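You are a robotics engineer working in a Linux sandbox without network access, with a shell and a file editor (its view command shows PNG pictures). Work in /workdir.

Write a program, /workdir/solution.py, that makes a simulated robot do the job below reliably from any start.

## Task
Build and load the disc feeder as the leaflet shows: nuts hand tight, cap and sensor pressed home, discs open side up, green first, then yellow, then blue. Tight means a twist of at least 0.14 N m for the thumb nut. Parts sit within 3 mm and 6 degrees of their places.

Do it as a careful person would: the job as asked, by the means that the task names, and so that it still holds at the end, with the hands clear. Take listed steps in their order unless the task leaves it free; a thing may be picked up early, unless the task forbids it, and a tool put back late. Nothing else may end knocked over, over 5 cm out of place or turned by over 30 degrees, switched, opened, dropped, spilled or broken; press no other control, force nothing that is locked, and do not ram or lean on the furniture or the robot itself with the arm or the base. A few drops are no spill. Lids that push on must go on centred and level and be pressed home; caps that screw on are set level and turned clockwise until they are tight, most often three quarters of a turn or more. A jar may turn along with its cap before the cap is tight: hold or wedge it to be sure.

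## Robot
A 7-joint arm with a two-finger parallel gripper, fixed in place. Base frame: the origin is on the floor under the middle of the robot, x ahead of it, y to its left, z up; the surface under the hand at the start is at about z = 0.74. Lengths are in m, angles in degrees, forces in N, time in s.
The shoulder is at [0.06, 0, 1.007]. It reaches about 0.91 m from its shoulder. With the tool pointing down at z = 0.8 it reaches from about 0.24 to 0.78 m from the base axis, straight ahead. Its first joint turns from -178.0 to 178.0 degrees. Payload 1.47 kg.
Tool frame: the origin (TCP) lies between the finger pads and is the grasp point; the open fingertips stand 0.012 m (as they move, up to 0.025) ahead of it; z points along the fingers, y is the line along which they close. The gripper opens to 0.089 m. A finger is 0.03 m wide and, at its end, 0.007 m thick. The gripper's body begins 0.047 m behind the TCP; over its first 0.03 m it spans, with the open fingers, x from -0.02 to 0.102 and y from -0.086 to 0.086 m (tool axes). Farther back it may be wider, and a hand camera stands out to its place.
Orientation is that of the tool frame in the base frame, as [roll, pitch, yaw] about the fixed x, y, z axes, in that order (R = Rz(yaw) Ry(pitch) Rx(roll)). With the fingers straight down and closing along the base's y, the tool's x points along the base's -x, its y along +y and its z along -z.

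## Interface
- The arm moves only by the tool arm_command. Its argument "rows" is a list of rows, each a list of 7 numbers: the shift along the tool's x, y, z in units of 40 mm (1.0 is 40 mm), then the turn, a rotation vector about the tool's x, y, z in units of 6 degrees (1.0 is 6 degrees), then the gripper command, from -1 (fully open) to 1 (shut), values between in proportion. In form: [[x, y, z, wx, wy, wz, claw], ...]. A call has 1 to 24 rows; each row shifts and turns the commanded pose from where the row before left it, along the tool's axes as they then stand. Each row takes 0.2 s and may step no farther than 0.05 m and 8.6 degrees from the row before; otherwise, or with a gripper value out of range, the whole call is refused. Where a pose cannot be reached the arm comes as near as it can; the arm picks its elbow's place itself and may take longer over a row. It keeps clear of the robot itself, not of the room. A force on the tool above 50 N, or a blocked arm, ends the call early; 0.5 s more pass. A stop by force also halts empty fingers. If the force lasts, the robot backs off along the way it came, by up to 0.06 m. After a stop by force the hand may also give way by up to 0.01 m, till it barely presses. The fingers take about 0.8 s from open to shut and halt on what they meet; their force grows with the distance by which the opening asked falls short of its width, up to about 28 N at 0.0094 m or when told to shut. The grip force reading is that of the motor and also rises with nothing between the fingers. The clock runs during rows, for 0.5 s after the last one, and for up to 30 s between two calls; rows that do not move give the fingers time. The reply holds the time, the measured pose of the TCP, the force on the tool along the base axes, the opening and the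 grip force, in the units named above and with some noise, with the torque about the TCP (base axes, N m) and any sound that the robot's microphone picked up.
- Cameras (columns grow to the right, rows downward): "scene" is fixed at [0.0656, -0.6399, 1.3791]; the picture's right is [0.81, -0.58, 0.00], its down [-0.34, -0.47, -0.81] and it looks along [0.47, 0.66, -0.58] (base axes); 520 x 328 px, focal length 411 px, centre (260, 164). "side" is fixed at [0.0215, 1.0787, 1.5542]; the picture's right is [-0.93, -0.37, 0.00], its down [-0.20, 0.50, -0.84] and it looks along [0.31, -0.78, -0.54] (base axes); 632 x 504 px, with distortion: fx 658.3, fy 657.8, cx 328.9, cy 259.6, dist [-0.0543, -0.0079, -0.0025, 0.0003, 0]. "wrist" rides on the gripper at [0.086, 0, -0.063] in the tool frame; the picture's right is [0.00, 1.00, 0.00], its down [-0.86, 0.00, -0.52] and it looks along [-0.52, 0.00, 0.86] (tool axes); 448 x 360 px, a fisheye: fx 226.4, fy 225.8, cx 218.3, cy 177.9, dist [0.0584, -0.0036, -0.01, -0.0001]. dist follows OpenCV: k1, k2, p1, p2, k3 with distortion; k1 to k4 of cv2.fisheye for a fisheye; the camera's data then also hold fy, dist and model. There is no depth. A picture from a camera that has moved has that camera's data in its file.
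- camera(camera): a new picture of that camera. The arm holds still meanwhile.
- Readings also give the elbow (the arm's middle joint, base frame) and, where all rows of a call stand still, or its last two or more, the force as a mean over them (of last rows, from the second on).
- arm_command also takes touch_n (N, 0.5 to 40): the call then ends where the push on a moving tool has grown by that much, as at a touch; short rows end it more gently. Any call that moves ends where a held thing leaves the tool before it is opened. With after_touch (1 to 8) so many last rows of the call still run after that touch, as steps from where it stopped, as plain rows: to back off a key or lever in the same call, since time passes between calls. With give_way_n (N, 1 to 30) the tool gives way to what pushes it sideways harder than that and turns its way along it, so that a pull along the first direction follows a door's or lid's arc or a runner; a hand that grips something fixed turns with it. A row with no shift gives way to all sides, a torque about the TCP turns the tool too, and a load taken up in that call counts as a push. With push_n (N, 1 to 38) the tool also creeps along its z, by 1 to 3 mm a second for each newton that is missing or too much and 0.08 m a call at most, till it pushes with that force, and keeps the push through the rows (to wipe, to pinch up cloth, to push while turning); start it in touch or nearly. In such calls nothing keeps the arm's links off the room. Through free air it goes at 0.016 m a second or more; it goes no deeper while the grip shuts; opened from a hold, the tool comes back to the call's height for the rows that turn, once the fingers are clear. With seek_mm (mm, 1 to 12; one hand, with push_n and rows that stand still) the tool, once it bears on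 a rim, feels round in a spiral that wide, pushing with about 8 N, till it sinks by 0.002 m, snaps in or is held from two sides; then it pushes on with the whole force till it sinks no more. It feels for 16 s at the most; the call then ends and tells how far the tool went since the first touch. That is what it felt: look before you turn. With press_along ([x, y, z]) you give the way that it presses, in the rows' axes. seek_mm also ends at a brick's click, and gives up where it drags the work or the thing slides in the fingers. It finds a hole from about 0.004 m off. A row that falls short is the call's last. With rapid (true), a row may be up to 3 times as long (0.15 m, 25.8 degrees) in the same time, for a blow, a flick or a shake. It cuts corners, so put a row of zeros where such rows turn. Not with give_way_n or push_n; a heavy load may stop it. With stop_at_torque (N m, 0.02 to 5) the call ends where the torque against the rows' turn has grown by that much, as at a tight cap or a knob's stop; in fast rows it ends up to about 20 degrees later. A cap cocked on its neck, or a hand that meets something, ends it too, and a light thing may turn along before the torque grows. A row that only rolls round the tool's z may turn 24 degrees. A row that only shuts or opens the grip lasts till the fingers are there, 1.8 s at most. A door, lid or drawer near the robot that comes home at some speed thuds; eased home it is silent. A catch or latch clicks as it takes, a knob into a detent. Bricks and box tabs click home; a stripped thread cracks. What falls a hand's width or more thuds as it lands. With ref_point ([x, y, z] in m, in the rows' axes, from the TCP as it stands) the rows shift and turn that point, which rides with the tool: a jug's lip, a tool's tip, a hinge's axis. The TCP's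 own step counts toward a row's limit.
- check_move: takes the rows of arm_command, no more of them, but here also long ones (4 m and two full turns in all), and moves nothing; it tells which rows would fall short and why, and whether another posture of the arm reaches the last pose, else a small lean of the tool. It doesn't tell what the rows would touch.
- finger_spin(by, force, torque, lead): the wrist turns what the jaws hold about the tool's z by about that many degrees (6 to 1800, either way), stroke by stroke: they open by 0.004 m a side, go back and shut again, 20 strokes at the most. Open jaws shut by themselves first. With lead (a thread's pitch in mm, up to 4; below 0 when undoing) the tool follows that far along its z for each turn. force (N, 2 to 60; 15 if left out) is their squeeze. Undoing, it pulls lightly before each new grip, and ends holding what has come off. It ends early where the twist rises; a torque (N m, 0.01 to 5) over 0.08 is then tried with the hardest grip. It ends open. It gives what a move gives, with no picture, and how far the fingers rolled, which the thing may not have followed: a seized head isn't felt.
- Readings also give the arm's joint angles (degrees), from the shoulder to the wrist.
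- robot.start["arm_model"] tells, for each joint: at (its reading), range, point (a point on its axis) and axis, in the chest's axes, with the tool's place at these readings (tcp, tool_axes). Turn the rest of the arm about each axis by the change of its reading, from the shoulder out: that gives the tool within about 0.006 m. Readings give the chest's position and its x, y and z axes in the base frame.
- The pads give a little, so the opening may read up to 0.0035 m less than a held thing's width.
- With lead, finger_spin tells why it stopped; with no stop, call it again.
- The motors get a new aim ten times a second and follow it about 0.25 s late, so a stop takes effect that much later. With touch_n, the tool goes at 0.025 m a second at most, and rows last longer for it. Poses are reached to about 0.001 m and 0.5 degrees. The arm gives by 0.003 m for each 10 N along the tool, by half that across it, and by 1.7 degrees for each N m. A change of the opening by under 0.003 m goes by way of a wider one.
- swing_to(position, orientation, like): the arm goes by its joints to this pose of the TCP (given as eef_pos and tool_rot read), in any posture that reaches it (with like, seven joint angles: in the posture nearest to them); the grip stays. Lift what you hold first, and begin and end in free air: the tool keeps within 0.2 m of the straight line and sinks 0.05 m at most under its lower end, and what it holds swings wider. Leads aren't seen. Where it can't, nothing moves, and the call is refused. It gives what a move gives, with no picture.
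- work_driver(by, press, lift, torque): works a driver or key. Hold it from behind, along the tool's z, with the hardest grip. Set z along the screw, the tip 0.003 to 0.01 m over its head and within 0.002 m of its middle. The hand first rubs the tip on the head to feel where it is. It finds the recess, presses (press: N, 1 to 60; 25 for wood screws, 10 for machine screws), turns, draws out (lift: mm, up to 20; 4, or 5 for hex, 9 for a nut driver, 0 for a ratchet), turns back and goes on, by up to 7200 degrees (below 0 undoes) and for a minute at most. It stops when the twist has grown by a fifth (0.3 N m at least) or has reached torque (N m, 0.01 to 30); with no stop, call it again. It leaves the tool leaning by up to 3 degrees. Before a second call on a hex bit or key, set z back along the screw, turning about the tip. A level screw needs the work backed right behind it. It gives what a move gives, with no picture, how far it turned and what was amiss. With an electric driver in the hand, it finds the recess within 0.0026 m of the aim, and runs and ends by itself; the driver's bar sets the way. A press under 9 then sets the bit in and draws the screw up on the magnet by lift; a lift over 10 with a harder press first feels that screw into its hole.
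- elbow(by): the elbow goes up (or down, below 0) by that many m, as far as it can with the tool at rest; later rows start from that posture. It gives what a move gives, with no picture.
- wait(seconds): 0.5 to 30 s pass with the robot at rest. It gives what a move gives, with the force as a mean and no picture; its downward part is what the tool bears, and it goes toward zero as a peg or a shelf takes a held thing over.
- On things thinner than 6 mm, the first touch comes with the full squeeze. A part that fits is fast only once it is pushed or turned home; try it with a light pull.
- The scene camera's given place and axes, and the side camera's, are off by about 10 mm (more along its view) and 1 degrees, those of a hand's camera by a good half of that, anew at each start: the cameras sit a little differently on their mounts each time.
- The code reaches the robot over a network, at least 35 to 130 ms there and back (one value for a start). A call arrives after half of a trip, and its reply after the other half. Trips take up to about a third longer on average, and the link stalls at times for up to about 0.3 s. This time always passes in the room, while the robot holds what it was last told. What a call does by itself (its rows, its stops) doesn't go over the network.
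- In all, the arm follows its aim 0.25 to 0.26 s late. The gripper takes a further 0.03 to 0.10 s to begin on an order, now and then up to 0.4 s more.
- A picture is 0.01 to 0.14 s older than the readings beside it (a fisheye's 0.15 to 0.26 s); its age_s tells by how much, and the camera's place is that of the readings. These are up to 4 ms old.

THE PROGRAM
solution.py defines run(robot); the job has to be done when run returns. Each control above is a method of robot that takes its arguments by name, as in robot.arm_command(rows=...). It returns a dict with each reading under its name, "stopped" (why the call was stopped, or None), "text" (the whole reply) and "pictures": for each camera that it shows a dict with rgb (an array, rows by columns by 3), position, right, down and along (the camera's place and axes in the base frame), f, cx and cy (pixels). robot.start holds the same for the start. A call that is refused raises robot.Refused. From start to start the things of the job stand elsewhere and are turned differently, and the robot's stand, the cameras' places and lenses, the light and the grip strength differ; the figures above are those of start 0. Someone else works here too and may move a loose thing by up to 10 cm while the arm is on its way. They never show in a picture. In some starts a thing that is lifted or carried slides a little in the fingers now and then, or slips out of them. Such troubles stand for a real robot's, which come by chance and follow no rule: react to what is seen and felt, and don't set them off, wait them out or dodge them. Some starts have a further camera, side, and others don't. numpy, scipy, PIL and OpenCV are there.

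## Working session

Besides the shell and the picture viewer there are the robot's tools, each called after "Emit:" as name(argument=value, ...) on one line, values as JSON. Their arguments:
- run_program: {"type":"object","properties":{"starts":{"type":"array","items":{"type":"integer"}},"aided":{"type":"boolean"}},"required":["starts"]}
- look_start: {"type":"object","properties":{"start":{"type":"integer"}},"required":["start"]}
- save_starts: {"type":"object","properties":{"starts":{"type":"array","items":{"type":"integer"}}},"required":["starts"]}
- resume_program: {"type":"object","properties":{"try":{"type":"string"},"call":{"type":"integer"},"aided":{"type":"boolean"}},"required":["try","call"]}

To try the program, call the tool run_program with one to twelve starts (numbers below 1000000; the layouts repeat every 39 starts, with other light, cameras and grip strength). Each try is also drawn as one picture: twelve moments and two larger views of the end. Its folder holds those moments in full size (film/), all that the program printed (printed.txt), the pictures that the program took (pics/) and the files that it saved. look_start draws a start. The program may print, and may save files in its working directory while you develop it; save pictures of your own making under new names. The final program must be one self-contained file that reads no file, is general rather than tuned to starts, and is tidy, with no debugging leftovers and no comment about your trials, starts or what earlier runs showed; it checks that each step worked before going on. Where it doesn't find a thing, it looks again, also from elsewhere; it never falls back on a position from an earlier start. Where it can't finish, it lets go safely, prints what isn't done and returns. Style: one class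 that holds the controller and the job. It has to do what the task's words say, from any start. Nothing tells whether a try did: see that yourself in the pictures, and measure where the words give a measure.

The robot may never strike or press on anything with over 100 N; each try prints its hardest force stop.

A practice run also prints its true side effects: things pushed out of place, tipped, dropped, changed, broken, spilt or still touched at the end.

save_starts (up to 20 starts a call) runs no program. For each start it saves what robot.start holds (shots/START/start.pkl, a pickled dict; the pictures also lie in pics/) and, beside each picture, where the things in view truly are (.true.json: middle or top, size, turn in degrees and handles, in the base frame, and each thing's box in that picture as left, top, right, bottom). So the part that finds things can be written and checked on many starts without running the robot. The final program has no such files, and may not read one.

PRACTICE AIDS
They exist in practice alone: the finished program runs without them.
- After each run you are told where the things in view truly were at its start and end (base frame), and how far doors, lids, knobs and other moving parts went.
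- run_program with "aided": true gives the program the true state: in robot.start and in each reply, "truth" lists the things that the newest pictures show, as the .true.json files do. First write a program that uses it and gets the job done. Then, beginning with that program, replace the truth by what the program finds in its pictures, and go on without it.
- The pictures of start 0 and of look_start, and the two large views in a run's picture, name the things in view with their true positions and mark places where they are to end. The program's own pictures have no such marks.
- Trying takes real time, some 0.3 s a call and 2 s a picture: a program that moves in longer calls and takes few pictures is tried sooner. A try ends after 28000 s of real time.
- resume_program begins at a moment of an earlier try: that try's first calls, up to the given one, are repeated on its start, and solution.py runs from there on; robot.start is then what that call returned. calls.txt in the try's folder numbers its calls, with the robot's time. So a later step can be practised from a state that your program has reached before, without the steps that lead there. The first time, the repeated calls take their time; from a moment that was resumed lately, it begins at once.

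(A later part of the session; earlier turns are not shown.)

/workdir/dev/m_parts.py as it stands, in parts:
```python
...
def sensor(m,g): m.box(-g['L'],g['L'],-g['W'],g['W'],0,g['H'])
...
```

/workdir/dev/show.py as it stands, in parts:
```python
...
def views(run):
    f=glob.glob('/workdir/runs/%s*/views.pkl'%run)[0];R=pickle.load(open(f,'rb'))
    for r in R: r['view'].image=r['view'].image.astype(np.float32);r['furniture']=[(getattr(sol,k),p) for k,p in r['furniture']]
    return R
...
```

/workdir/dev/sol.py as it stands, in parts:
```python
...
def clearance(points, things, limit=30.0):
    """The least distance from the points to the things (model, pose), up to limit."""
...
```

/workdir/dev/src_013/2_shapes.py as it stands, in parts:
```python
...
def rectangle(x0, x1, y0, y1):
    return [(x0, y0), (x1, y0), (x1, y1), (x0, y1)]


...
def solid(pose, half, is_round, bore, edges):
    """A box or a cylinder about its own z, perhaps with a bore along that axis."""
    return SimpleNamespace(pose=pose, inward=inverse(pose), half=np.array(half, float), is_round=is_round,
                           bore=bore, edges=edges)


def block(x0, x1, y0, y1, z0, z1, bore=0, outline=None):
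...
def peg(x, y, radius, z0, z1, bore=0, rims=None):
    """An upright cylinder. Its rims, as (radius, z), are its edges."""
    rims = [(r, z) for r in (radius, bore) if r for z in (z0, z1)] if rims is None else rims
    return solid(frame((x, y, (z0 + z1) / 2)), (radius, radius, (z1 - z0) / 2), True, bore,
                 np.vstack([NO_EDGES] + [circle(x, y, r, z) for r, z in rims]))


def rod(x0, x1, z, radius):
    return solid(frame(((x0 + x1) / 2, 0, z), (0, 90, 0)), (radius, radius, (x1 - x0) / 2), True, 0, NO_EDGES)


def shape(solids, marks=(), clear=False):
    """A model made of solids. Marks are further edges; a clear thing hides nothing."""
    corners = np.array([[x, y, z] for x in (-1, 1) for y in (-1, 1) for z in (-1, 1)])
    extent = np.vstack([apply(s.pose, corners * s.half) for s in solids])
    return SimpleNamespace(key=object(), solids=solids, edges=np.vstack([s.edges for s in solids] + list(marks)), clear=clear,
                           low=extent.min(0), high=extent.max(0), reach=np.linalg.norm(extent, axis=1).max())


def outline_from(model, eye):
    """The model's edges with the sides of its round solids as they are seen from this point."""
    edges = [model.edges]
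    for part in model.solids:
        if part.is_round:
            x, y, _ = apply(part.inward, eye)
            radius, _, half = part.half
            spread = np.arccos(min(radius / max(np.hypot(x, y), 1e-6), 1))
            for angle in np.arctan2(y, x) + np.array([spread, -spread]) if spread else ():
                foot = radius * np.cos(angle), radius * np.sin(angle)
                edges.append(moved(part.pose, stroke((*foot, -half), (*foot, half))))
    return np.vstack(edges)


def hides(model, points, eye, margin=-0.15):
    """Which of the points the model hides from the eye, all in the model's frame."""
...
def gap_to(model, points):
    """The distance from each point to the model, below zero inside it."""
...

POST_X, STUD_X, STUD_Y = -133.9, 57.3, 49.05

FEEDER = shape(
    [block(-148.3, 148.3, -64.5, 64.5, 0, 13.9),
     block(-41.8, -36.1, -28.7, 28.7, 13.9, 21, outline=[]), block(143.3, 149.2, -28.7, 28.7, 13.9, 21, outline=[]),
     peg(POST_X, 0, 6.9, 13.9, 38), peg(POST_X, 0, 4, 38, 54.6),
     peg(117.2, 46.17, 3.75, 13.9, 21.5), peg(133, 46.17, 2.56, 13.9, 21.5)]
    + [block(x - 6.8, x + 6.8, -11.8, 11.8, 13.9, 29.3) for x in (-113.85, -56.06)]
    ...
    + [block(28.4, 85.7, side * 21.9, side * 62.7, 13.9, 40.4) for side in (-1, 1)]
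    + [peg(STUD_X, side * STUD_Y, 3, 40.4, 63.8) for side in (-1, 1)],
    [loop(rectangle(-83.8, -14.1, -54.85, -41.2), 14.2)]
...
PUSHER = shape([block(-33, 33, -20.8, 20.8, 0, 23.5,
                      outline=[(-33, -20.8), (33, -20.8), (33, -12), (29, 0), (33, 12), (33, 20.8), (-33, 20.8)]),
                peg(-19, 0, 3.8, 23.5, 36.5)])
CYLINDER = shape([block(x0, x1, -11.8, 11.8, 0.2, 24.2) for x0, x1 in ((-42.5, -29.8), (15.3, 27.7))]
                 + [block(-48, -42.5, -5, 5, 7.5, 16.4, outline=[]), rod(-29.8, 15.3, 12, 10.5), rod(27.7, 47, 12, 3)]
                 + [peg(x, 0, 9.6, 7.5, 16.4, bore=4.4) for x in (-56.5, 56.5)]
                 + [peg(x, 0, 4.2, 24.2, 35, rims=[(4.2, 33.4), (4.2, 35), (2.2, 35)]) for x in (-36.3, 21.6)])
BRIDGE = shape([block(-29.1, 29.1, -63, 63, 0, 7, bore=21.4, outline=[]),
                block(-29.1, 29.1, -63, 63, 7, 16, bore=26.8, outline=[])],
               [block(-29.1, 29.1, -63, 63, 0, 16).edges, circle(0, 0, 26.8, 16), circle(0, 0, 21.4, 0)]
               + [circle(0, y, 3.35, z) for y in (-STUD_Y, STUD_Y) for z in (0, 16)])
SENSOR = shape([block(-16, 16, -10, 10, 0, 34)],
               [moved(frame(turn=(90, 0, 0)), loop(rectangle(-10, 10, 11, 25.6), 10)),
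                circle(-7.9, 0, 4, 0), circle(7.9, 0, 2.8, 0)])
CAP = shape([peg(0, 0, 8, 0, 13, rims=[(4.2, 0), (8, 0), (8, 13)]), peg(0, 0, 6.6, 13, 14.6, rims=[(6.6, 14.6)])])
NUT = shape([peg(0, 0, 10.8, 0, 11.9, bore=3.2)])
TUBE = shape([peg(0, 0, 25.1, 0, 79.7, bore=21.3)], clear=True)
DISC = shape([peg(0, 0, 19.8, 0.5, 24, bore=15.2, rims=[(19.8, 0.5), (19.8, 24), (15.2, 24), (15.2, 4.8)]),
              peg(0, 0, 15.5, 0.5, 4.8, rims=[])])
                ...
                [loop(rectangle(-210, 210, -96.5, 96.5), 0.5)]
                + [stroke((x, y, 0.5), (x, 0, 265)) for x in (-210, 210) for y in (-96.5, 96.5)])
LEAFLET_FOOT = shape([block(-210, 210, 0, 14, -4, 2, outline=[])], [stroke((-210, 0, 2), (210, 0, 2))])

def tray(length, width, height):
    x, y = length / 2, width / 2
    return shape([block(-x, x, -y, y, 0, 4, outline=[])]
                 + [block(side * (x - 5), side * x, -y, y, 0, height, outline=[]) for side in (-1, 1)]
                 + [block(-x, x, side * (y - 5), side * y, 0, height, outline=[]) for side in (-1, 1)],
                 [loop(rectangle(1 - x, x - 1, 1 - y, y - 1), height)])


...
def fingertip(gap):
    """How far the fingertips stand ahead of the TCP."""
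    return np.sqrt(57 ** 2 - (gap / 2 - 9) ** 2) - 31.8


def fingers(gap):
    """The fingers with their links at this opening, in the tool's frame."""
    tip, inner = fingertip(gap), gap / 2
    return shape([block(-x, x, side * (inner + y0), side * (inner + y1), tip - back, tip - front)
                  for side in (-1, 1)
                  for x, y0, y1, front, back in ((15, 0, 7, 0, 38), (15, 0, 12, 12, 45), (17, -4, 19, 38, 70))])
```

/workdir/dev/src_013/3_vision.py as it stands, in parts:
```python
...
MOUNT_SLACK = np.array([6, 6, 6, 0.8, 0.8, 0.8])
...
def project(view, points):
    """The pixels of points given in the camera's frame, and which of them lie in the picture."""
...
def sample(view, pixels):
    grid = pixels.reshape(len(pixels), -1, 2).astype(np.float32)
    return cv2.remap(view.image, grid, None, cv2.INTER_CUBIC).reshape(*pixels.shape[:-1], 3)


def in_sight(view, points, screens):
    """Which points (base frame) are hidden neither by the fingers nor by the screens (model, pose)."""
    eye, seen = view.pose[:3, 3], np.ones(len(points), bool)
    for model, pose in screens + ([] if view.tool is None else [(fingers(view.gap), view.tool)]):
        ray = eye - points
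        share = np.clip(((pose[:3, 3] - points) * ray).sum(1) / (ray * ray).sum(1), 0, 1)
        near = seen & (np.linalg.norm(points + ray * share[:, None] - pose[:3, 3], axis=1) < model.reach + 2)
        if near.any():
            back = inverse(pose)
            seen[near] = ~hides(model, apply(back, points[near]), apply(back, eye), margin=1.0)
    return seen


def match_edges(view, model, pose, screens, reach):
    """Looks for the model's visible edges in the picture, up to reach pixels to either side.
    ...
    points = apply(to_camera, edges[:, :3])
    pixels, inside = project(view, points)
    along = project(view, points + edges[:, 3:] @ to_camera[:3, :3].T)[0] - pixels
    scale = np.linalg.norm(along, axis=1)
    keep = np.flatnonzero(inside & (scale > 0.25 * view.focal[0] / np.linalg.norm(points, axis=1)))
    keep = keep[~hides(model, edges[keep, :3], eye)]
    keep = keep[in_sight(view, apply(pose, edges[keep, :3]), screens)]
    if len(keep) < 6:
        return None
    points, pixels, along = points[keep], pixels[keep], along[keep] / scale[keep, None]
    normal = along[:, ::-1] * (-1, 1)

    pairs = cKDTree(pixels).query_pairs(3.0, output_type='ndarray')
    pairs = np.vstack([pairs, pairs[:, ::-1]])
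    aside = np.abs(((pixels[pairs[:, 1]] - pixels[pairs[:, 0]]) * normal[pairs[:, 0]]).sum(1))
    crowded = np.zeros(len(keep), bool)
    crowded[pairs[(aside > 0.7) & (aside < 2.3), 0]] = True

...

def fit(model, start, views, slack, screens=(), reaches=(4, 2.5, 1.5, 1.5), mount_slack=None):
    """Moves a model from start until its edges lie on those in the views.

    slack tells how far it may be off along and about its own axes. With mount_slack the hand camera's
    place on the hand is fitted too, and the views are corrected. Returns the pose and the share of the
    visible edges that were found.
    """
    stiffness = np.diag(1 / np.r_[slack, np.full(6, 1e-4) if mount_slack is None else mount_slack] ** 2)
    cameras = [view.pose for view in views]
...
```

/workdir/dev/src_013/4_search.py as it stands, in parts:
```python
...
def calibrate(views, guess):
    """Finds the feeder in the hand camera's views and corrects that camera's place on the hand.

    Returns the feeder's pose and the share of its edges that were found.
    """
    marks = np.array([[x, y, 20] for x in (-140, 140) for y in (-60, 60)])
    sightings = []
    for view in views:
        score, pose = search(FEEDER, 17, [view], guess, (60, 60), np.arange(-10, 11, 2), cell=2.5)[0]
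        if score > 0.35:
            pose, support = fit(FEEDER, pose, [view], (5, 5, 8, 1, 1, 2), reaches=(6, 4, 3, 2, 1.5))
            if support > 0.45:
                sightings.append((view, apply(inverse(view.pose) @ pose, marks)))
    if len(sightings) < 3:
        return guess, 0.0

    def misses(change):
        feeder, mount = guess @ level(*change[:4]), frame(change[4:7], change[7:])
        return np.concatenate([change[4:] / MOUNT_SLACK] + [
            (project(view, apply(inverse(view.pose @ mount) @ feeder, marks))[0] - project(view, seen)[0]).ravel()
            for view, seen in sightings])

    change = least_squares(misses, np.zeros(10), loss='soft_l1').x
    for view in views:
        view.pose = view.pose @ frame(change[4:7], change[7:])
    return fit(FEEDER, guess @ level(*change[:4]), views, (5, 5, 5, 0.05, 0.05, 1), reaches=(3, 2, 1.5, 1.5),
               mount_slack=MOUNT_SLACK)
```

View /workdir/tmp/a.png

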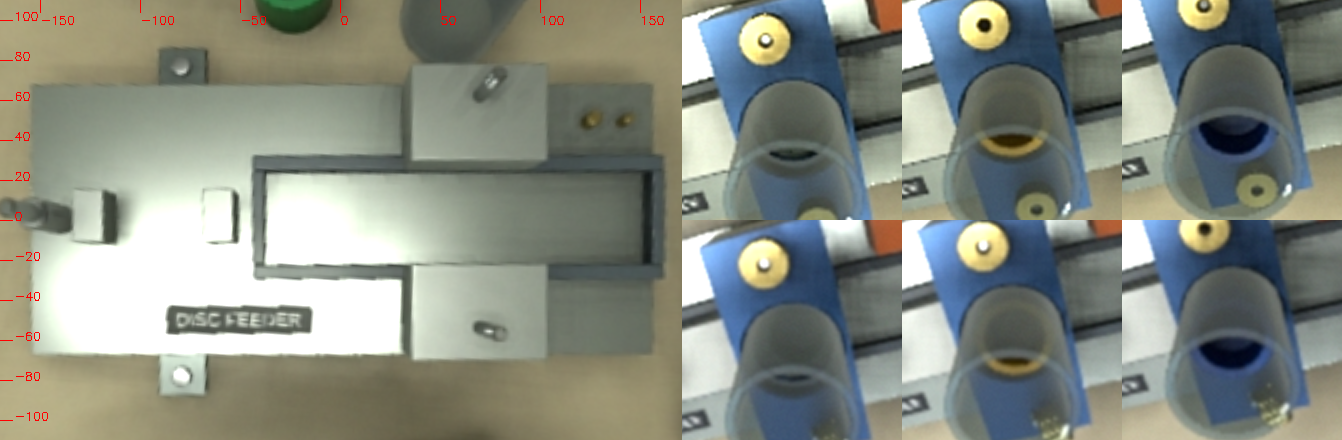

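```bash
cd /workdir/dev && cat > src/1_geometry.py <<'E'
"""Builds and loads the disc feeder.

The hand camera finds the feeder and the parts by laying edge models on its pictures. Each part is
gripped upright, measured in the fingers, fed onto its seat by feel and checked in a picture. A part
that is out of reach or has fallen over is first stood upright on a tray.

Lengths are in mm and angles in degrees. A pose is a 4 x 4 matrix. Every thing has its origin at the
middle of its foot. The feeder's x runs along the channel, from the post toward the sensor.
"""
from functools import lru_cache
from itertools import product
from types import SimpleNamespace

import cv2
import numpy as np
from scipy import fft
from scipy.optimize import least_squares
from scipy.spatial import cKDTree
from scipy.spatial.transform import Rotation


# ---------------------------------------------------------------------------------------------- poses

def frame(shift=(0, 0, 0), turn=(0, 0, 0)):
    """The pose with this origin and this rotation vector."""
    pose = np.eye(4)
    pose[:3, :3] = cv2.Rodrigues(np.radians(np.array(turn, float)))[0]
    pose[:3, 3] = shift
    return pose


def level(x, y, z, yaw=0.0):
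    return frame((x, y, z), (0, 0, yaw))


def inverse(pose):
    return np.linalg.inv(pose)


def apply(pose, points):
    return np.asarray(points, float) @ pose[:3, :3].T + pose[:3, 3]


def turn_of(pose):
    return Rotation.from_matrix(pose[:3, :3]).as_rotvec(degrees=True)


def yaw_of(pose):
    return np.degrees(np.arctan2(pose[1, 0] - pose[0, 1], pose[0, 0] + pose[1, 1]))


def lean_of(pose):
    """How far the pose's z is from straight up."""
    return np.degrees(np.arccos(np.clip(pose[2, 2], -1, 1)))


def righting(direction):
    """The least turn that makes a unit vector point straight up."""
    axis = np.array([direction[1], -direction[0] + 1e-12, 0])
    return frame(turn=axis / np.linalg.norm(axis) * np.degrees(np.arccos(np.clip(direction[2], -1, 1))))


def about(point, change):
    """A change of pose made about a point instead of the origin."""
    return frame(point) @ change @ frame(-np.asarray(point))


def wrap(angle):
    return (angle + 180) % 360 - 180


def distance(a, b):
    """The level distance between two poses."""
    return np.hypot(*(a[:2, 3] - b[:2, 3]))


def raised(pose, height):
    return frame((0, 0, height)) @ pose


def spread_over(points, count):
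    """So many of the points, taken evenly through the list."""
    return points[np.linspace(0, len(points) - 1, count).astype(int)]

E
python3 - <<'E'
s=open('src/2_shapes.py').read()
a=s.index("def shape(");b=s.index("def outline_from")
s=s[:a]+'''def surface_of(part, spacing):
    """Points all over a solid."""
    cube = np.stack(np.meshgrid(*[np.linspace(-1, 1, int(2 * h / spacing) + 2) for h in part.half]), -1)
    cube = cube[np.abs(cube).max(-1) == 1]
    if part.is_round:
        cube[:, :2] /= np.maximum(np.hypot(cube[:, 0], cube[:, 1]), 1)[:, None]
    points = cube * part.half
    return apply(part.pose, points[np.hypot(points[:, 0], points[:, 1]) >= part.bore])


def shape(solids, marks=(), clear=False, spacing=2.0):
    """A model made of solids. Marks are further edges; a clear thing hides nothing."""
    skin = np.random.default_rng(0).permutation(np.vstack([surface_of(part, spacing) for part in solids]))
    return SimpleNamespace(solids=solids, edges=np.vstack([part.edges for part in solids] + list(marks)),
                           skin=skin, clear=clear, low=skin.min(0), high=skin.max(0),
                           reach=np.linalg.norm(skin, axis=1).max())


'''+s[b:]
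s=s.replace('''POST_X, STUD_X''','''def clearance(points, things, limit):
    """The least distance from the points to the things (model, pose), up to limit."""
    for model, pose in things:
        local = apply(inverse(pose), points)
        local = local[((local > model.low - limit) & (local < model.high + limit)).all(1)]
        if len(local):
            limit = min(limit, gap_to(model, local).min())
    return limit


def skyline(things, floor, margin=0):
    """A function that gives the greatest height within the margin round each point."""
    def cells(points):
        return tuple(np.clip(points[..., axis] / 3 + 400, 0, 799).astype(int) for axis in (0, 1))

    heights = np.full((800, 800), floor, np.float32)
    for model, pose in things:
        points = apply(pose, model.skin)
        np.maximum.at(heights, cells(points), points[:, 2].astype(np.float32))
    heights = cv2.dilate(heights, cv2.getStructuringElement(cv2.MORPH_ELLIPSE, (2 * (margin // 3) + 1,) * 2))
    return lambda points: heights[cells(points)]


POST_X, STUD_X''',1)
s=s.replace("""    + [peg(STUD_X, side""","""    + [block(-90, -67, side * 64.5, side * 86, 0, 6, outline=[]) for side in (-1, 1)]
    + [peg(STUD_X, side""")
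s=s.replace("for y in (-96.5, 96.5)])\n","for y in (-96.5, 96.5)], spacing=8)\n")
s=s.replace("rectangle(1 - x, x - 1, 1 - y, y - 1), height)])","rectangle(1 - x, x - 1, 1 - y, y - 1), height)])")
a=s.index("def fingers(gap)")
s=s[:a]+'''@lru_cache(None)
def fingers(gap):
    """The fingers with their links at this opening, in the tool's frame."""
    tip, inner = fingertip(gap), gap / 2
    return shape([block(-x, x, side * (inner + y0), side * (inner + y1), tip - back, tip - front, outline=[])
                  for side in (-1, 1) for x, y0, y1, front, back in
                  ((15, 0, 7, 0, 38), (15, 0, 12, 12, 45), (17, -4, 19, 38, 70), (15, 19, 42, 58, 88))], spacing=6)


PALM = shape([block(-20, 20, -52, 52, -77, -47), block(-38, 38, -56, 56, -150, -77), block(-54, -38, -22, 22, -125, -77),
              block(68, 104, -19, 19, -85, -47), block(38, 84, -10, 10, -125, -70), peg(0, 0, 48, -295, -150)],
             spacing=14)
FOREARM = shape([rod(-200, 30, 0, 46)], spacing=22)

'''
open('src/2_shapes.py','w').write(s)

s=open('src/3_vision.py').read()
s=s.replace("fingers(view.gap)","fingers(round(view.gap))")
a=s.index("def fit(")
s=s[:a]+'''def fit(model, start, views, slack, screens=(), reaches=(4, 2.5, 1.5, 1.5), pivot=None, mount_slack=None):
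    """Moves a model from start until its edges lie on those in the views.

    slack tells how far it may be off along and about the axes of the pivot, or else its own. With
    mount_slack the hand camera's place on the hand is fitted too, and the views are corrected.
    Returns the pose, the share of the visible edges that were found (support), and the length of the
    edges found less that of those missed (merit).
    """
    stiffness = np.diag(1 / np.r_[slack, np.full(6, 1e-4) if mount_slack is None else mount_slack] ** 2)
    cameras = [view.pose for view in views]
    pivot = start if pivot is None else pivot
    change, result = np.zeros(12), SimpleNamespace(pose=start, support=0.0, merit=0.0)
    for reach in reaches:
        slopes, offsets, weights, sharps = [], [], [], []
        for view in views:
            found = match_edges(view, model, result.pose, list(screens), reach)
            if found is None:
                continue
            pixels = project(view, found.points)[0]
            pull = np.stack([((project(view, found.points + 0.1 * axis)[0] - pixels) * found.normal).sum(1) * 10
                             for axis in np.eye(3)], axis=1)
            to_pivot = inverse(frame(result.pose[:3, 3] - start[:3, 3]) @ pivot) @ view.pose
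            local = pull @ to_pivot[:3, :3].T
            slopes.append(np.c_[local, np.radians(np.cross(apply(to_pivot, found.points), local)),
                                -pull, -np.radians(np.cross(found.points, pull))])
            offsets.append(found.offset)
            weights.append(found.weight)
            sharps.append(found.sharpness)
        if not slopes:
            return SimpleNamespace(pose=start, support=0.0, merit=0.0)
        slope, offset, weight, sharp = map(np.concatenate, (slopes, offsets, weights, sharps))
        step = np.zeros(12)
        for _ in range(8):
            miss = offset - slope @ step
            trust = weight * sharp ** 2 / (1 + (4 * miss / reach) ** 2)
            step = np.linalg.solve(slope.T @ (slope * trust[:, None]) + stiffness,
                                   slope.T @ (trust * offset) - stiffness @ change)
        change += step
        support = np.average(np.minimum(2 * sharp, 1) * np.exp(-(miss / 0.7) ** 2), weights=weight)
        result = SimpleNamespace(pose=pivot @ frame(change[:3], change[3:6]) @ inverse(pivot) @ start,
                                 support=support, merit=(support - 0.3) * weight.sum() / len(views))
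        if mount_slack is not None:
            for view, camera in zip(views, cameras):
                view.pose = camera @ frame(change[6:9], change[9:])
    return result


def colours(view, points, screens=()):
    """The log colours of those points (base frame) that the view shows."""
    pixels, inside = project(view, apply(inverse(view.pose), points))
    inside &= in_sight(view, points, list(screens))
    return np.log(np.maximum(sample(view, pixels), 0) + 10)[inside]


def painter(bench, paint):
    """A function that rates log colours by how like the paint they are.

    A paint is a colour relative to the bench's: the mean and spread of (brightness, red - green,
    blue - green) in logarithms.
    """
    if paint is None:
        return None
    mix = np.array([[1 / 3, 1, 0], [1 / 3, -1, -1], [1 / 3, 0, 1]], np.float32)
    mean, spread = np.float32(paint[0] + bench @ mix), np.float32(paint[1])
    return lambda colour: np.exp(-(((colour @ mix - mean) / spread) ** 2).sum(-1))


def likeness(model, pose, views, paint, screens):
    """How like the paint the model's visible surface looks in the views, from 0 to 1."""
    if paint is None:
        return 1.0
    points, seen = model.skin[:200], []
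    for view in views:
        facing = points[~hides(model, points, apply(inverse(pose), view.pose[:3, 3]))]
        seen.append(colours(view, apply(pose, facing), screens))
    seen = np.vstack(seen)
    return float(paint(seen).mean()) if len(seen) else 0.0

'''
open('src/3_vision.py','w').write(s)

s=open('src/4_search.py').read()
s=s.replace("""            pose, support = fit(FEEDER, pose, [view], (5, 5, 8, 1, 1, 2), reaches=(6, 4, 3, 2, 1.5))
            if support > 0.45:
                sightings.append((view, apply(inverse(view.pose) @ pose, marks)))""","""            found = fit(FEEDER, pose, [view], (5, 5, 8, 1, 1, 2), reaches=(6, 4, 3, 2, 1.5))
            if found.support > 0.45:
                sightings.append((view, apply(inverse(view.pose) @ found.pose, marks)))""")
s=s.replace("""        return guess, 0.0
""","""        return None
""").replace("""    Returns the feeder's pose and the share of its edges that were found.
""","""    Returns the feeder's pose, or None if it isn't near the guess.
""").replace("""    return fit(FEEDER, guess @ level(*change[:4]), views, (5, 5, 5, 0.05, 0.05, 1), reaches=(3, 2, 1.5, 1.5),
               mount_slack=MOUNT_SLACK)""","""    found = fit(FEEDER, guess @ level(*change[:4]), views, (5, 5, 5, 0.05, 0.05, 1), reaches=(3, 2, 1.5, 1.5),
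                mount_slack=MOUNT_SLACK)
    return found.pose if found.support > 0.4 else None""")
s=s.rstrip()+'''


DIRECTIONS = np.array([d / np.linalg.norm(d) for d in np.array(list(product((-1, -0.41, 0, 0.41, 1), repeat=3)))
                       if np.abs(d).max() == 1])
TILE, BORDER = 56, 150


def responses(view, model, paint):
    """Maps of a picture: for each of eight directions where such an edge is near, then the paint."""
    colour = np.log(view.image + 10)
    slope = (cv2.Sobel(colour, -1, 1, 0) + 1j * cv2.Sobel(colour, -1, 0, 1)) / 8
    edge = (slope * slope).sum(2) / ((np.abs(slope) ** 2).sum(2) + (0.015 if model.clear else 0.04) ** 2)
    painted = paint(colour) if paint else np.ones(edge.shape, np.float32)
    maps = np.array([np.maximum(-(edge * np.exp(-1j * np.pi * k / 4)).real, 0) ** 2 for k in range(8)], np.float32)
    maps = np.array([cv2.GaussianBlur(cv2.dilate(layer, None), (0, 0), 1.3) for layer in maps])
    maps = (maps - 0.5 * maps.mean(0)) * np.sqrt(cv2.dilate(painted, None, iterations=3))
    return np.pad(np.r_[maps, painted[None]], ((0, 0), (BORDER, BORDER), (BORDER, BORDER))).astype(np.float32)


def aspects(model, middle):
    """Some edge points and some surface points of the model as it is seen from each direction."""
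    edges, faces = [], []
    for eye in middle + 260 * DIRECTIONS:
        outline, skin = outline_from(model, eye), model.skin[:300]
        crosswise = np.abs(outline[:, 3:] @ (eye - middle)) < 245
        edges.append(spread_over(outline[crosswise & ~hides(model, outline[:, :3], eye)], 60))
        faces.append(spread_over(skin[~hides(model, skin, eye)], 24))
    edges = np.array(edges)
    return np.concatenate([edges[..., :3], faces], axis=1) - middle, edges[..., 3:]


def rummager(model, middle, views, paint, ground, screens):
    """A function that searches a tile of the bench for a model that may lie any way up.

    It takes the tile's centre and the directions in the model that may point up. It sets the model
    down on the ground in each such attitude, all over the tile, and returns the best (score, pose).
    """
    maps = [responses(view, model, paint) for view in views]
    points, tangents = aspects(model, middle)
    probes = np.r_[spread_over(model.edges[:, :3], 50), model.skin[:30]] - middle
    probes *= 1 - 2 / np.linalg.norm(probes, axis=1, keepdims=True)
    steps = np.arange(2 - TILE / 2, TILE / 2, 4)
    headings = np.array([level(0, 0, 0, yaw)[:3, :3] for yaw in range(0, 360, 12)])

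    def rate(view, layers, turns, middles):
        to_camera, (_, rows, columns) = inverse(view.pose), layers.shape
        typical = np.median(middles, axis=1)
        aspect = np.argmax(np.einsum('oji,oj->oi', turns, view.pose[:3, 3] - typical) @ DIRECTIONS.T, axis=1)
        cloud = apply(to_camera, typical[:, None] + points[aspect] @ turns.transpose(0, 2, 1))
        pixels = project(view, cloud)[0]
        along = tangents[aspect] @ (to_camera[:3, :3] @ turns).transpose(0, 2, 1)
        along = project(view, cloud[:, :60] + along)[0] - pixels[:, :60]
        layer = np.full(pixels.shape[:2], 8)
        layer[:, :60] = np.round(np.arctan2(along[..., 1], along[..., 0]) * 8 / np.pi) % 8
        pixels = np.round(pixels - project(view, apply(to_camera, typical))[0][:, None])
        offsets = (pixels @ (1, columns) + layer * rows * columns).astype(np.int32)
        origins = (np.round(project(view, apply(to_camera, middles))[0] + BORDER) @ (1, columns)).astype(np.int32)
        values = layers.take(origins[:, :, None] + offsets[:, None], mode='clip')
        return values[..., :60].mean(2) * (0.15 + values[..., 60:].mean(2))

    def rummage(centre, ups, count):
        spots = np.array([(centre[0] + x, centre[1] + y, 0) for x in steps for y in steps])
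        marks = spread_over(spots, 12)
        marks[:, 2] = ground(marks) + middle[2]
        shares = [(project(view, apply(inverse(view.pose), marks))[1] & in_sight(view, marks, screens)).mean()
                  / np.linalg.norm(view.pose[:3, 3] - marks[0]) ** 2 for view in views]
        chosen, found = [k for k in np.argsort(shares)[-4:] if shares[k] > 0.3 * max(shares)], []
        for up in ups if chosen else ():
            turns = headings @ righting(up)[:3, :3]
            feet = probes @ turns.transpose(0, 2, 1)
            middles = np.tile(spots, (len(turns), 1, 1))
            middles[..., 2] = (ground(spots[:, None, :2] + feet[:, None, :, :2]) - feet[:, None, :, 2]).max(2) + 1.5
            score = np.average([rate(views[k], maps[k], turns, middles) for k in chosen], 0,
                               [shares[k] for k in chosen])
            peaks = score.max(1)
            for k in np.flatnonzero((peaks >= np.roll(peaks, 1)) & (peaks > np.roll(peaks, -1) - 1e-9)):
                pose = frame(middles[k, score[k].argmax()])
                pose[:3, :3] = turns[k]
                found.append((float(peaks[k]), pose @ frame(-middle)))
        return sorted(found, key=lambda sighting: -sighting[0])[:count]

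    return rummage

'''
open('src/4_search.py','w').write(s)
E
cat > src/5_plan.py <<'E'

# ---------------------------------------------------------------------------------------------- parts

AXES = np.r_[np.eye(3), -np.eye(3)]
QUARTER_TURNS = [frame(turn=turn) for turn in Rotation.create_group('O').as_rotvec(degrees=True)]


def kind(model, core, paint, grips, goal, entry, period=0, centre_x=0, least=0.22, reversible=False, snaps=False,
         pinches=None):
    """Describes a part.

    core is the half size of its main body and period the turn after which it fits again (0: round).
    goal is its place on the feeder, and entry how far above that it first meets the feeder. The grips
    (x, yaw, width, height of the fingertips) serve to fit it, the pinches (point, axis, width) to stand
    it upright. Its rests are the directions that may point up when it lies flat, and its twins the
    turns that leave it looking much the same.
    """
    core, middle, axes = np.array(core, float), np.array([centre_x, 0, core[2]]), np.eye(3)
    if not period:
        grips = [(x, yaw, width, height) for x, _, width, height in grips for yaw in range(0, 180, 15)]
        axes = np.array([level(0, 0, 0, yaw)[:3, 0] for yaw in range(0, 180, 15)] + [(0, 0, 1)])
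    widths = 2 * np.linalg.norm(axes * core, axis=1)
    rests = np.r_[axes, -axes]
    heights = np.linalg.norm(rests * core, axis=1)
    footing = np.array([core[np.abs(up) < 0.01].min() if period or abs(up[2]) > 0.5 else core[2] for up in rests])
    return SimpleNamespace(
        model=model, middle=middle, core=core, paint=paint, grips=grips, goal=level(*goal), entry=entry, period=period,
        least=least, reversible=reversible, snaps=snaps, rests=rests, heights=heights,
        tipping=np.degrees(np.arctan2(footing, heights)), steps=1 - (np.abs(rests) if reversible else rests)[:, 2],
        pinches=[(middle, axis, width) for axis, width in zip(axes, widths) if width < 70] if pinches is None else pinches,
        twins=[about(middle, turn) for turn in QUARTER_TURNS if np.abs(np.abs(apply(turn, core)) - core).max() < 1.5],
        corners=np.r_[spread_over(model.edges[:, :3], 250), model.skin[:80]])


def nut(y):
    return kind(NUT, (11, 11, 6), ((-0.1, 0.04, -0.29), (0.8, 0.12, 0.16)), [(0, 0, 22, 2.5)], (STUD_X, y, 57), 8,
                reversible=True)


def disc(paint, layer):
    return kind(DISC, (20, 20, 12), paint, [(0, 0, 40, 11)], (STUD_X, 0, 14 + 24 * layer), 113 - 24 * layer)


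PARTS = {
    'pusher': kind(PUSHER, (33, 21, 12), ((0.45, -0.06, 0.11), (0.25, 0.12, 0.12)), [(0, 0, 42, 11)],
                   (-1.9, 0, 14), 27, period=360, least=0.28),
    'cylinder': kind(CYLINDER, (35, 12, 12), ((-0.9, -0.11, 0.22), (0.55, 0.2, 0.25)), [(-7.2, 0, 21, 4)],
                     (POST_X + 56.5, 0, 30), 18, period=360, centre_x=-7.2, least=0.12,
                     pinches=[((-7.2, 0, 12), frame(turn=(roll, 0, 0))[:3, 1], 21) for roll in range(0, 180, 10)]),
    'sensor': kind(SENSOR, (16, 10, 17), ((-0.3, 0.52, -0.37), (0.7, 0.25, 0.38)), [(0, 0, 20, 13), (0, 90, 32, 13)],
                   (125.1, 46.17, 14), 8, period=360, snaps=True),
    'bridge': kind(BRIDGE, (29, 63, 8), ((-0.35, -0.42, 0.5), (0.6, 0.22, 0.22)), [(0, 90, 58, 3)],
                   (STUD_X, 0, 41), 24, period=180,
                   pinches=[((0, y, 8), (1, 0, 0), 58) for y in (-30, 0, 30)]
                   + [((0, y, 8), (0, 0, 1), 16) for y in (-45, 45)] + [((0, y, 11), (0, 1, 0), 41) for y in (-42.6, 42.6)]),
    'cap': kind(CAP, (8, 8, 7.3), ((0.1, 0.02, -0.8), (0.6, 0.14, 0.38)), [(6, 0, 16, 3), (-6, 0, 16, 3)],
                (POST_X, 0, 46), 10, snaps=True),
    'first nut': nut(-STUD_Y),
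    'second nut': nut(STUD_Y),
    'tube': kind(TUBE, (25, 25, 40), None, [(0, 0, 50, 48)], (STUD_X, 0, 47), 10, least=0.17, reversible=True),
    'green disc': disc(((-0.3, -0.6, -0.22), (0.6, 0.33, 0.27)), 0),
    'yellow disc': disc(((0.08, 0.09, -0.55), (0.6, 0.14, 0.33)), 1),
    'blue disc': disc(((-0.26, -0.35, 0.58), (0.6, 0.25, 0.25)), 2),
}
PAPER = ((0.1, -0.03, 0.13), (0.6, 0.12, 0.13))


def plain_pose(part, pose):
    """The simplest of the poses that a part's symmetry makes equal."""
    if part.reversible and pose[2, 2] < 0:
        pose = pose @ about(part.middle, frame(turn=(180, 0, 0)))
    if not part.period and 3 < lean_of(pose) < 177:
        pose = pose @ level(0, 0, 0, np.degrees(np.arctan2(pose[2, 1], pose[2, 0])))
    return pose


def laid_flat(part, pose):
    """The part turned about its middle onto the nearest of its rests, and the height of its middle then."""
    rest = np.argmax(part.rests @ pose[2, :3])
    return about(apply(pose, part.middle), righting(pose[:3, :3] @ part.rests[rest])) @ pose, part.heights[rest]


# ------------------------------------------------------------------------------------------------ arm

SHOULDER = np.array([60, 0, 1007.0])
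OPEN = 88.8


def hand(position, yaw, tilt=0.0):
    """The tool pointing down with its camera toward yaw, and its fingers tilted that way."""
    return level(*position, yaw) @ frame(turn=(180, 0, 0)) @ frame(turn=(0, tilt, 0))


def azimuth(position):
    return np.degrees(np.arctan2(position[1] - SHOULDER[1], position[0] - SHOULDER[0]))


def radius_of(position):
    return np.hypot(position[0] - SHOULDER[0], position[1] - SHOULDER[1])


def twist_of(tool):
    """The turn of the wrist: 0 with the camera on the side away from the robot."""
    return wrap(np.degrees(np.arctan2(tool[0, 1], -tool[1, 1])) - azimuth(tool[:3, 3]))


def wrist_of(tool):
    twist = np.radians(twist_of(tool))
    return apply(tool, (-76 * np.cos(twist), -76 * np.sin(twist), -247))


def stretch(tool):
    """The distance from the shoulder to the wrist."""
    x, y, z = apply(inverse(tool), SHOULDER)
    return np.hypot(np.hypot(x, y) - 76, z + 247)


def in_reach(tool, margin=0):
    """Whether the arm gets there, with the margin neither stretched nor folded."""
    position = tool[:3, 3]
    outward = (wrist_of(tool) - SHOULDER)[:2] @ (position - SHOULDER)[:2] / radius_of(position)
    return (stretch(tool) < 646 - margin and outward > 98 + margin
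            and abs(twist_of(tool)) < np.clip(radius_of(position) / 2.5, 60, 155) - margin)


def hull(tool, *gaps):
    """Points all over the hand, with the fingers at these openings, and over the end of the forearm."""
    wrist = wrist_of(tool)
    span = np.linalg.norm(wrist - SHOULDER)
    slope = np.arcsin((SHOULDER - wrist)[2] / span) + np.arccos(min((span + 34400 / span) / 702, 1))
    forearm = level(*wrist, azimuth(wrist)) @ frame(turn=(0, np.degrees(slope), 0))
    return np.vstack([apply(tool, fingers(round(gap)).skin) for gap in gaps]
                     + [apply(tool, PALM.skin), apply(forearm, FOREARM.skin)])


def line(start, end, step):
    """Poses, a row apart, straight from start to end."""
    change = inverse(start) @ end
    count = int(max(np.linalg.norm(change[:3, 3]) / step, np.linalg.norm(turn_of(change)) / 7.5)) + 1
    return [start @ frame(change[:3, 3] * share, turn_of(change) * share)
            for share in np.arange(1, count + 1) / count]


def arc(start, end, pull):
    """Poses close together that lead round the robot's axis, pulled in on the way."""
    def polar(tool):
        position, twist = tool[:3, 3], twist_of(tool)
        lean = turn_of(inverse(hand(position, azimuth(position) + twist)) @ tool)
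        return np.r_[azimuth(position), radius_of(position), twist, lean]

    first, last, poses = polar(start), polar(end), []
    count = int(np.abs((last - first) / (1, 10, 3, 3, 3, 3)).max() + abs(pull) / 4) + 2
    for share in np.linspace(0, 1, count):
        angle, radius, twist, *lean = first + (last - first) * share
        position = apply(level(*SHOULDER[:2], 0, angle), (radius - pull * np.sin(np.pi * share), 0, 0))
        poses.append(hand(position, angle + twist) @ frame(turn=lean))
    return poses


def thin_out(poses, step):
    """Fewer poses along the same way, a row apart."""
    kept = [poses[0]]
    for pose, following in zip(poses[1:], poses[2:] + [None]):
        if following is None or len(line(kept[-1], following, step)) > 1:
            kept += line(kept[-1], pose, step)
    return kept[1:]


# ---------------------------------------------------------------------------------------------- grips

RELEASES = np.array([hand((0, 0, 0), 0, tilt) @ frame(turn=(roll, 0, 0))
                     for tilt in np.arange(-35, 61, 2.5) for roll in (0, -15, 15, -30, 30, -40, 40)])


@lru_cache(None)
def hand_depths(width):
    """How far below the TCP the hand reaches in each of the releases, as it lets go of this width."""
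    site = frame((550, 0, 780))
    return np.array([780 - hull(site @ tool, width, width + 10)[:, 2].min() for tool in RELEASES])


def plan_release(part, in_hand, width):
    """How to lean the hand so that the part, let go, comes to rest nearest to upright.

    Returns the cost of that, and the tool's pose over a spot at the origin.
    """
    ups = RELEASES[:, 2, :3]
    nearness = ups @ in_hand[:3, :3] @ part.rests.T
    rest, lean = nearness.argmax(1), np.degrees(np.arccos(np.minimum(nearness.max(1), 1)))
    middle = apply(in_hand, part.middle)
    depth = np.maximum(-(ups @ apply(in_hand, part.corners).T).min(1), hand_depths(round(width)) + 1.5)
    fall = depth + ups @ middle - part.heights[rest]
    cost = (60 * part.steps[rest] + fall + fall ** 2 / 10 + 8 * (lean / part.tipping[rest]) + 5 * np.abs(ups[:, 1])
            + 200 * (lean > 0.7 * part.tipping[rest]) + 2 * np.abs(ups[:, 0]))
    best = cost.argmin()
    return cost[best], frame((*-apply(RELEASES[best], middle)[:2], depth[best])) @ RELEASES[best]


def fitting_grips(part):
    """The grips from above by which a part can be fitted, as (its pose in the hand, width)."""
    return [(inverse(level(0, 0, 0, yaw) @ hand((x, 0, height + fingertip(width)), flip)), width)
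            for x, yaw, width, height in part.grips for flip in (0, 180)]


def righting_grips(part, place, floor):
    """Grips on a part as it lies, as (cost, its pose in the hand, width), the most useful first."""
    grips, weight = [], apply(place, part.middle)
    for (point, axis, width), side in product(part.pinches, (1, -1)):
        x, y, z = side * place[:3, :3] @ axis
        if abs(z) > 0.6:
            continue
        point = apply(place, point)
        across = level(*point, np.degrees(np.arctan2(-x, y))) @ frame(turn=(np.degrees(np.arcsin(z)), 0, 0))
        for tilt, shift in product((-32, -20, -10, 0, 10, 20, 30, 40, 50, 60), (0, -5, 5, -10, 10)):
            leaning = across @ hand((0, 0, 0), 0, tilt)
            for depth in (14, 10, 7, 4, 1.5):
                tips = apply(leaning, [(shift + a, b * (width / 2 + 10), depth) for a in (-15, 15) for b in (-1, 1)])
                tool = leaning @ frame((shift, 0, depth - fingertip(width)))
                if tips[:, 2].min() > floor + 1.5 and in_reach(tool, 6):
                    in_hand = inverse(tool) @ place
                    insecurity = 1.2 * max(10 - depth, 0) + abs(shift) / 3 + np.hypot(*(point - weight)[:2]) / 3
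                    strain = abs(tilt) / 15 + abs(twist_of(tool)) / 30 + 12 * abs(z)
                    grips.append((plan_release(part, in_hand, width)[0] + insecurity + strain, in_hand, width))
    return sorted(grips, key=lambda grip: grip[0])


def way_in(part, in_hand, width):
    """How far back along its fingers the hand must be for their tips to clear the part."""
    points = apply(in_hand, part.corners)
    return fingertip(width) - points[np.abs(points[:, 0]) < 40, 2].min() + 10

E
grep -n "file_text\|^$" /dev/null; echo done
```

```text
done
```

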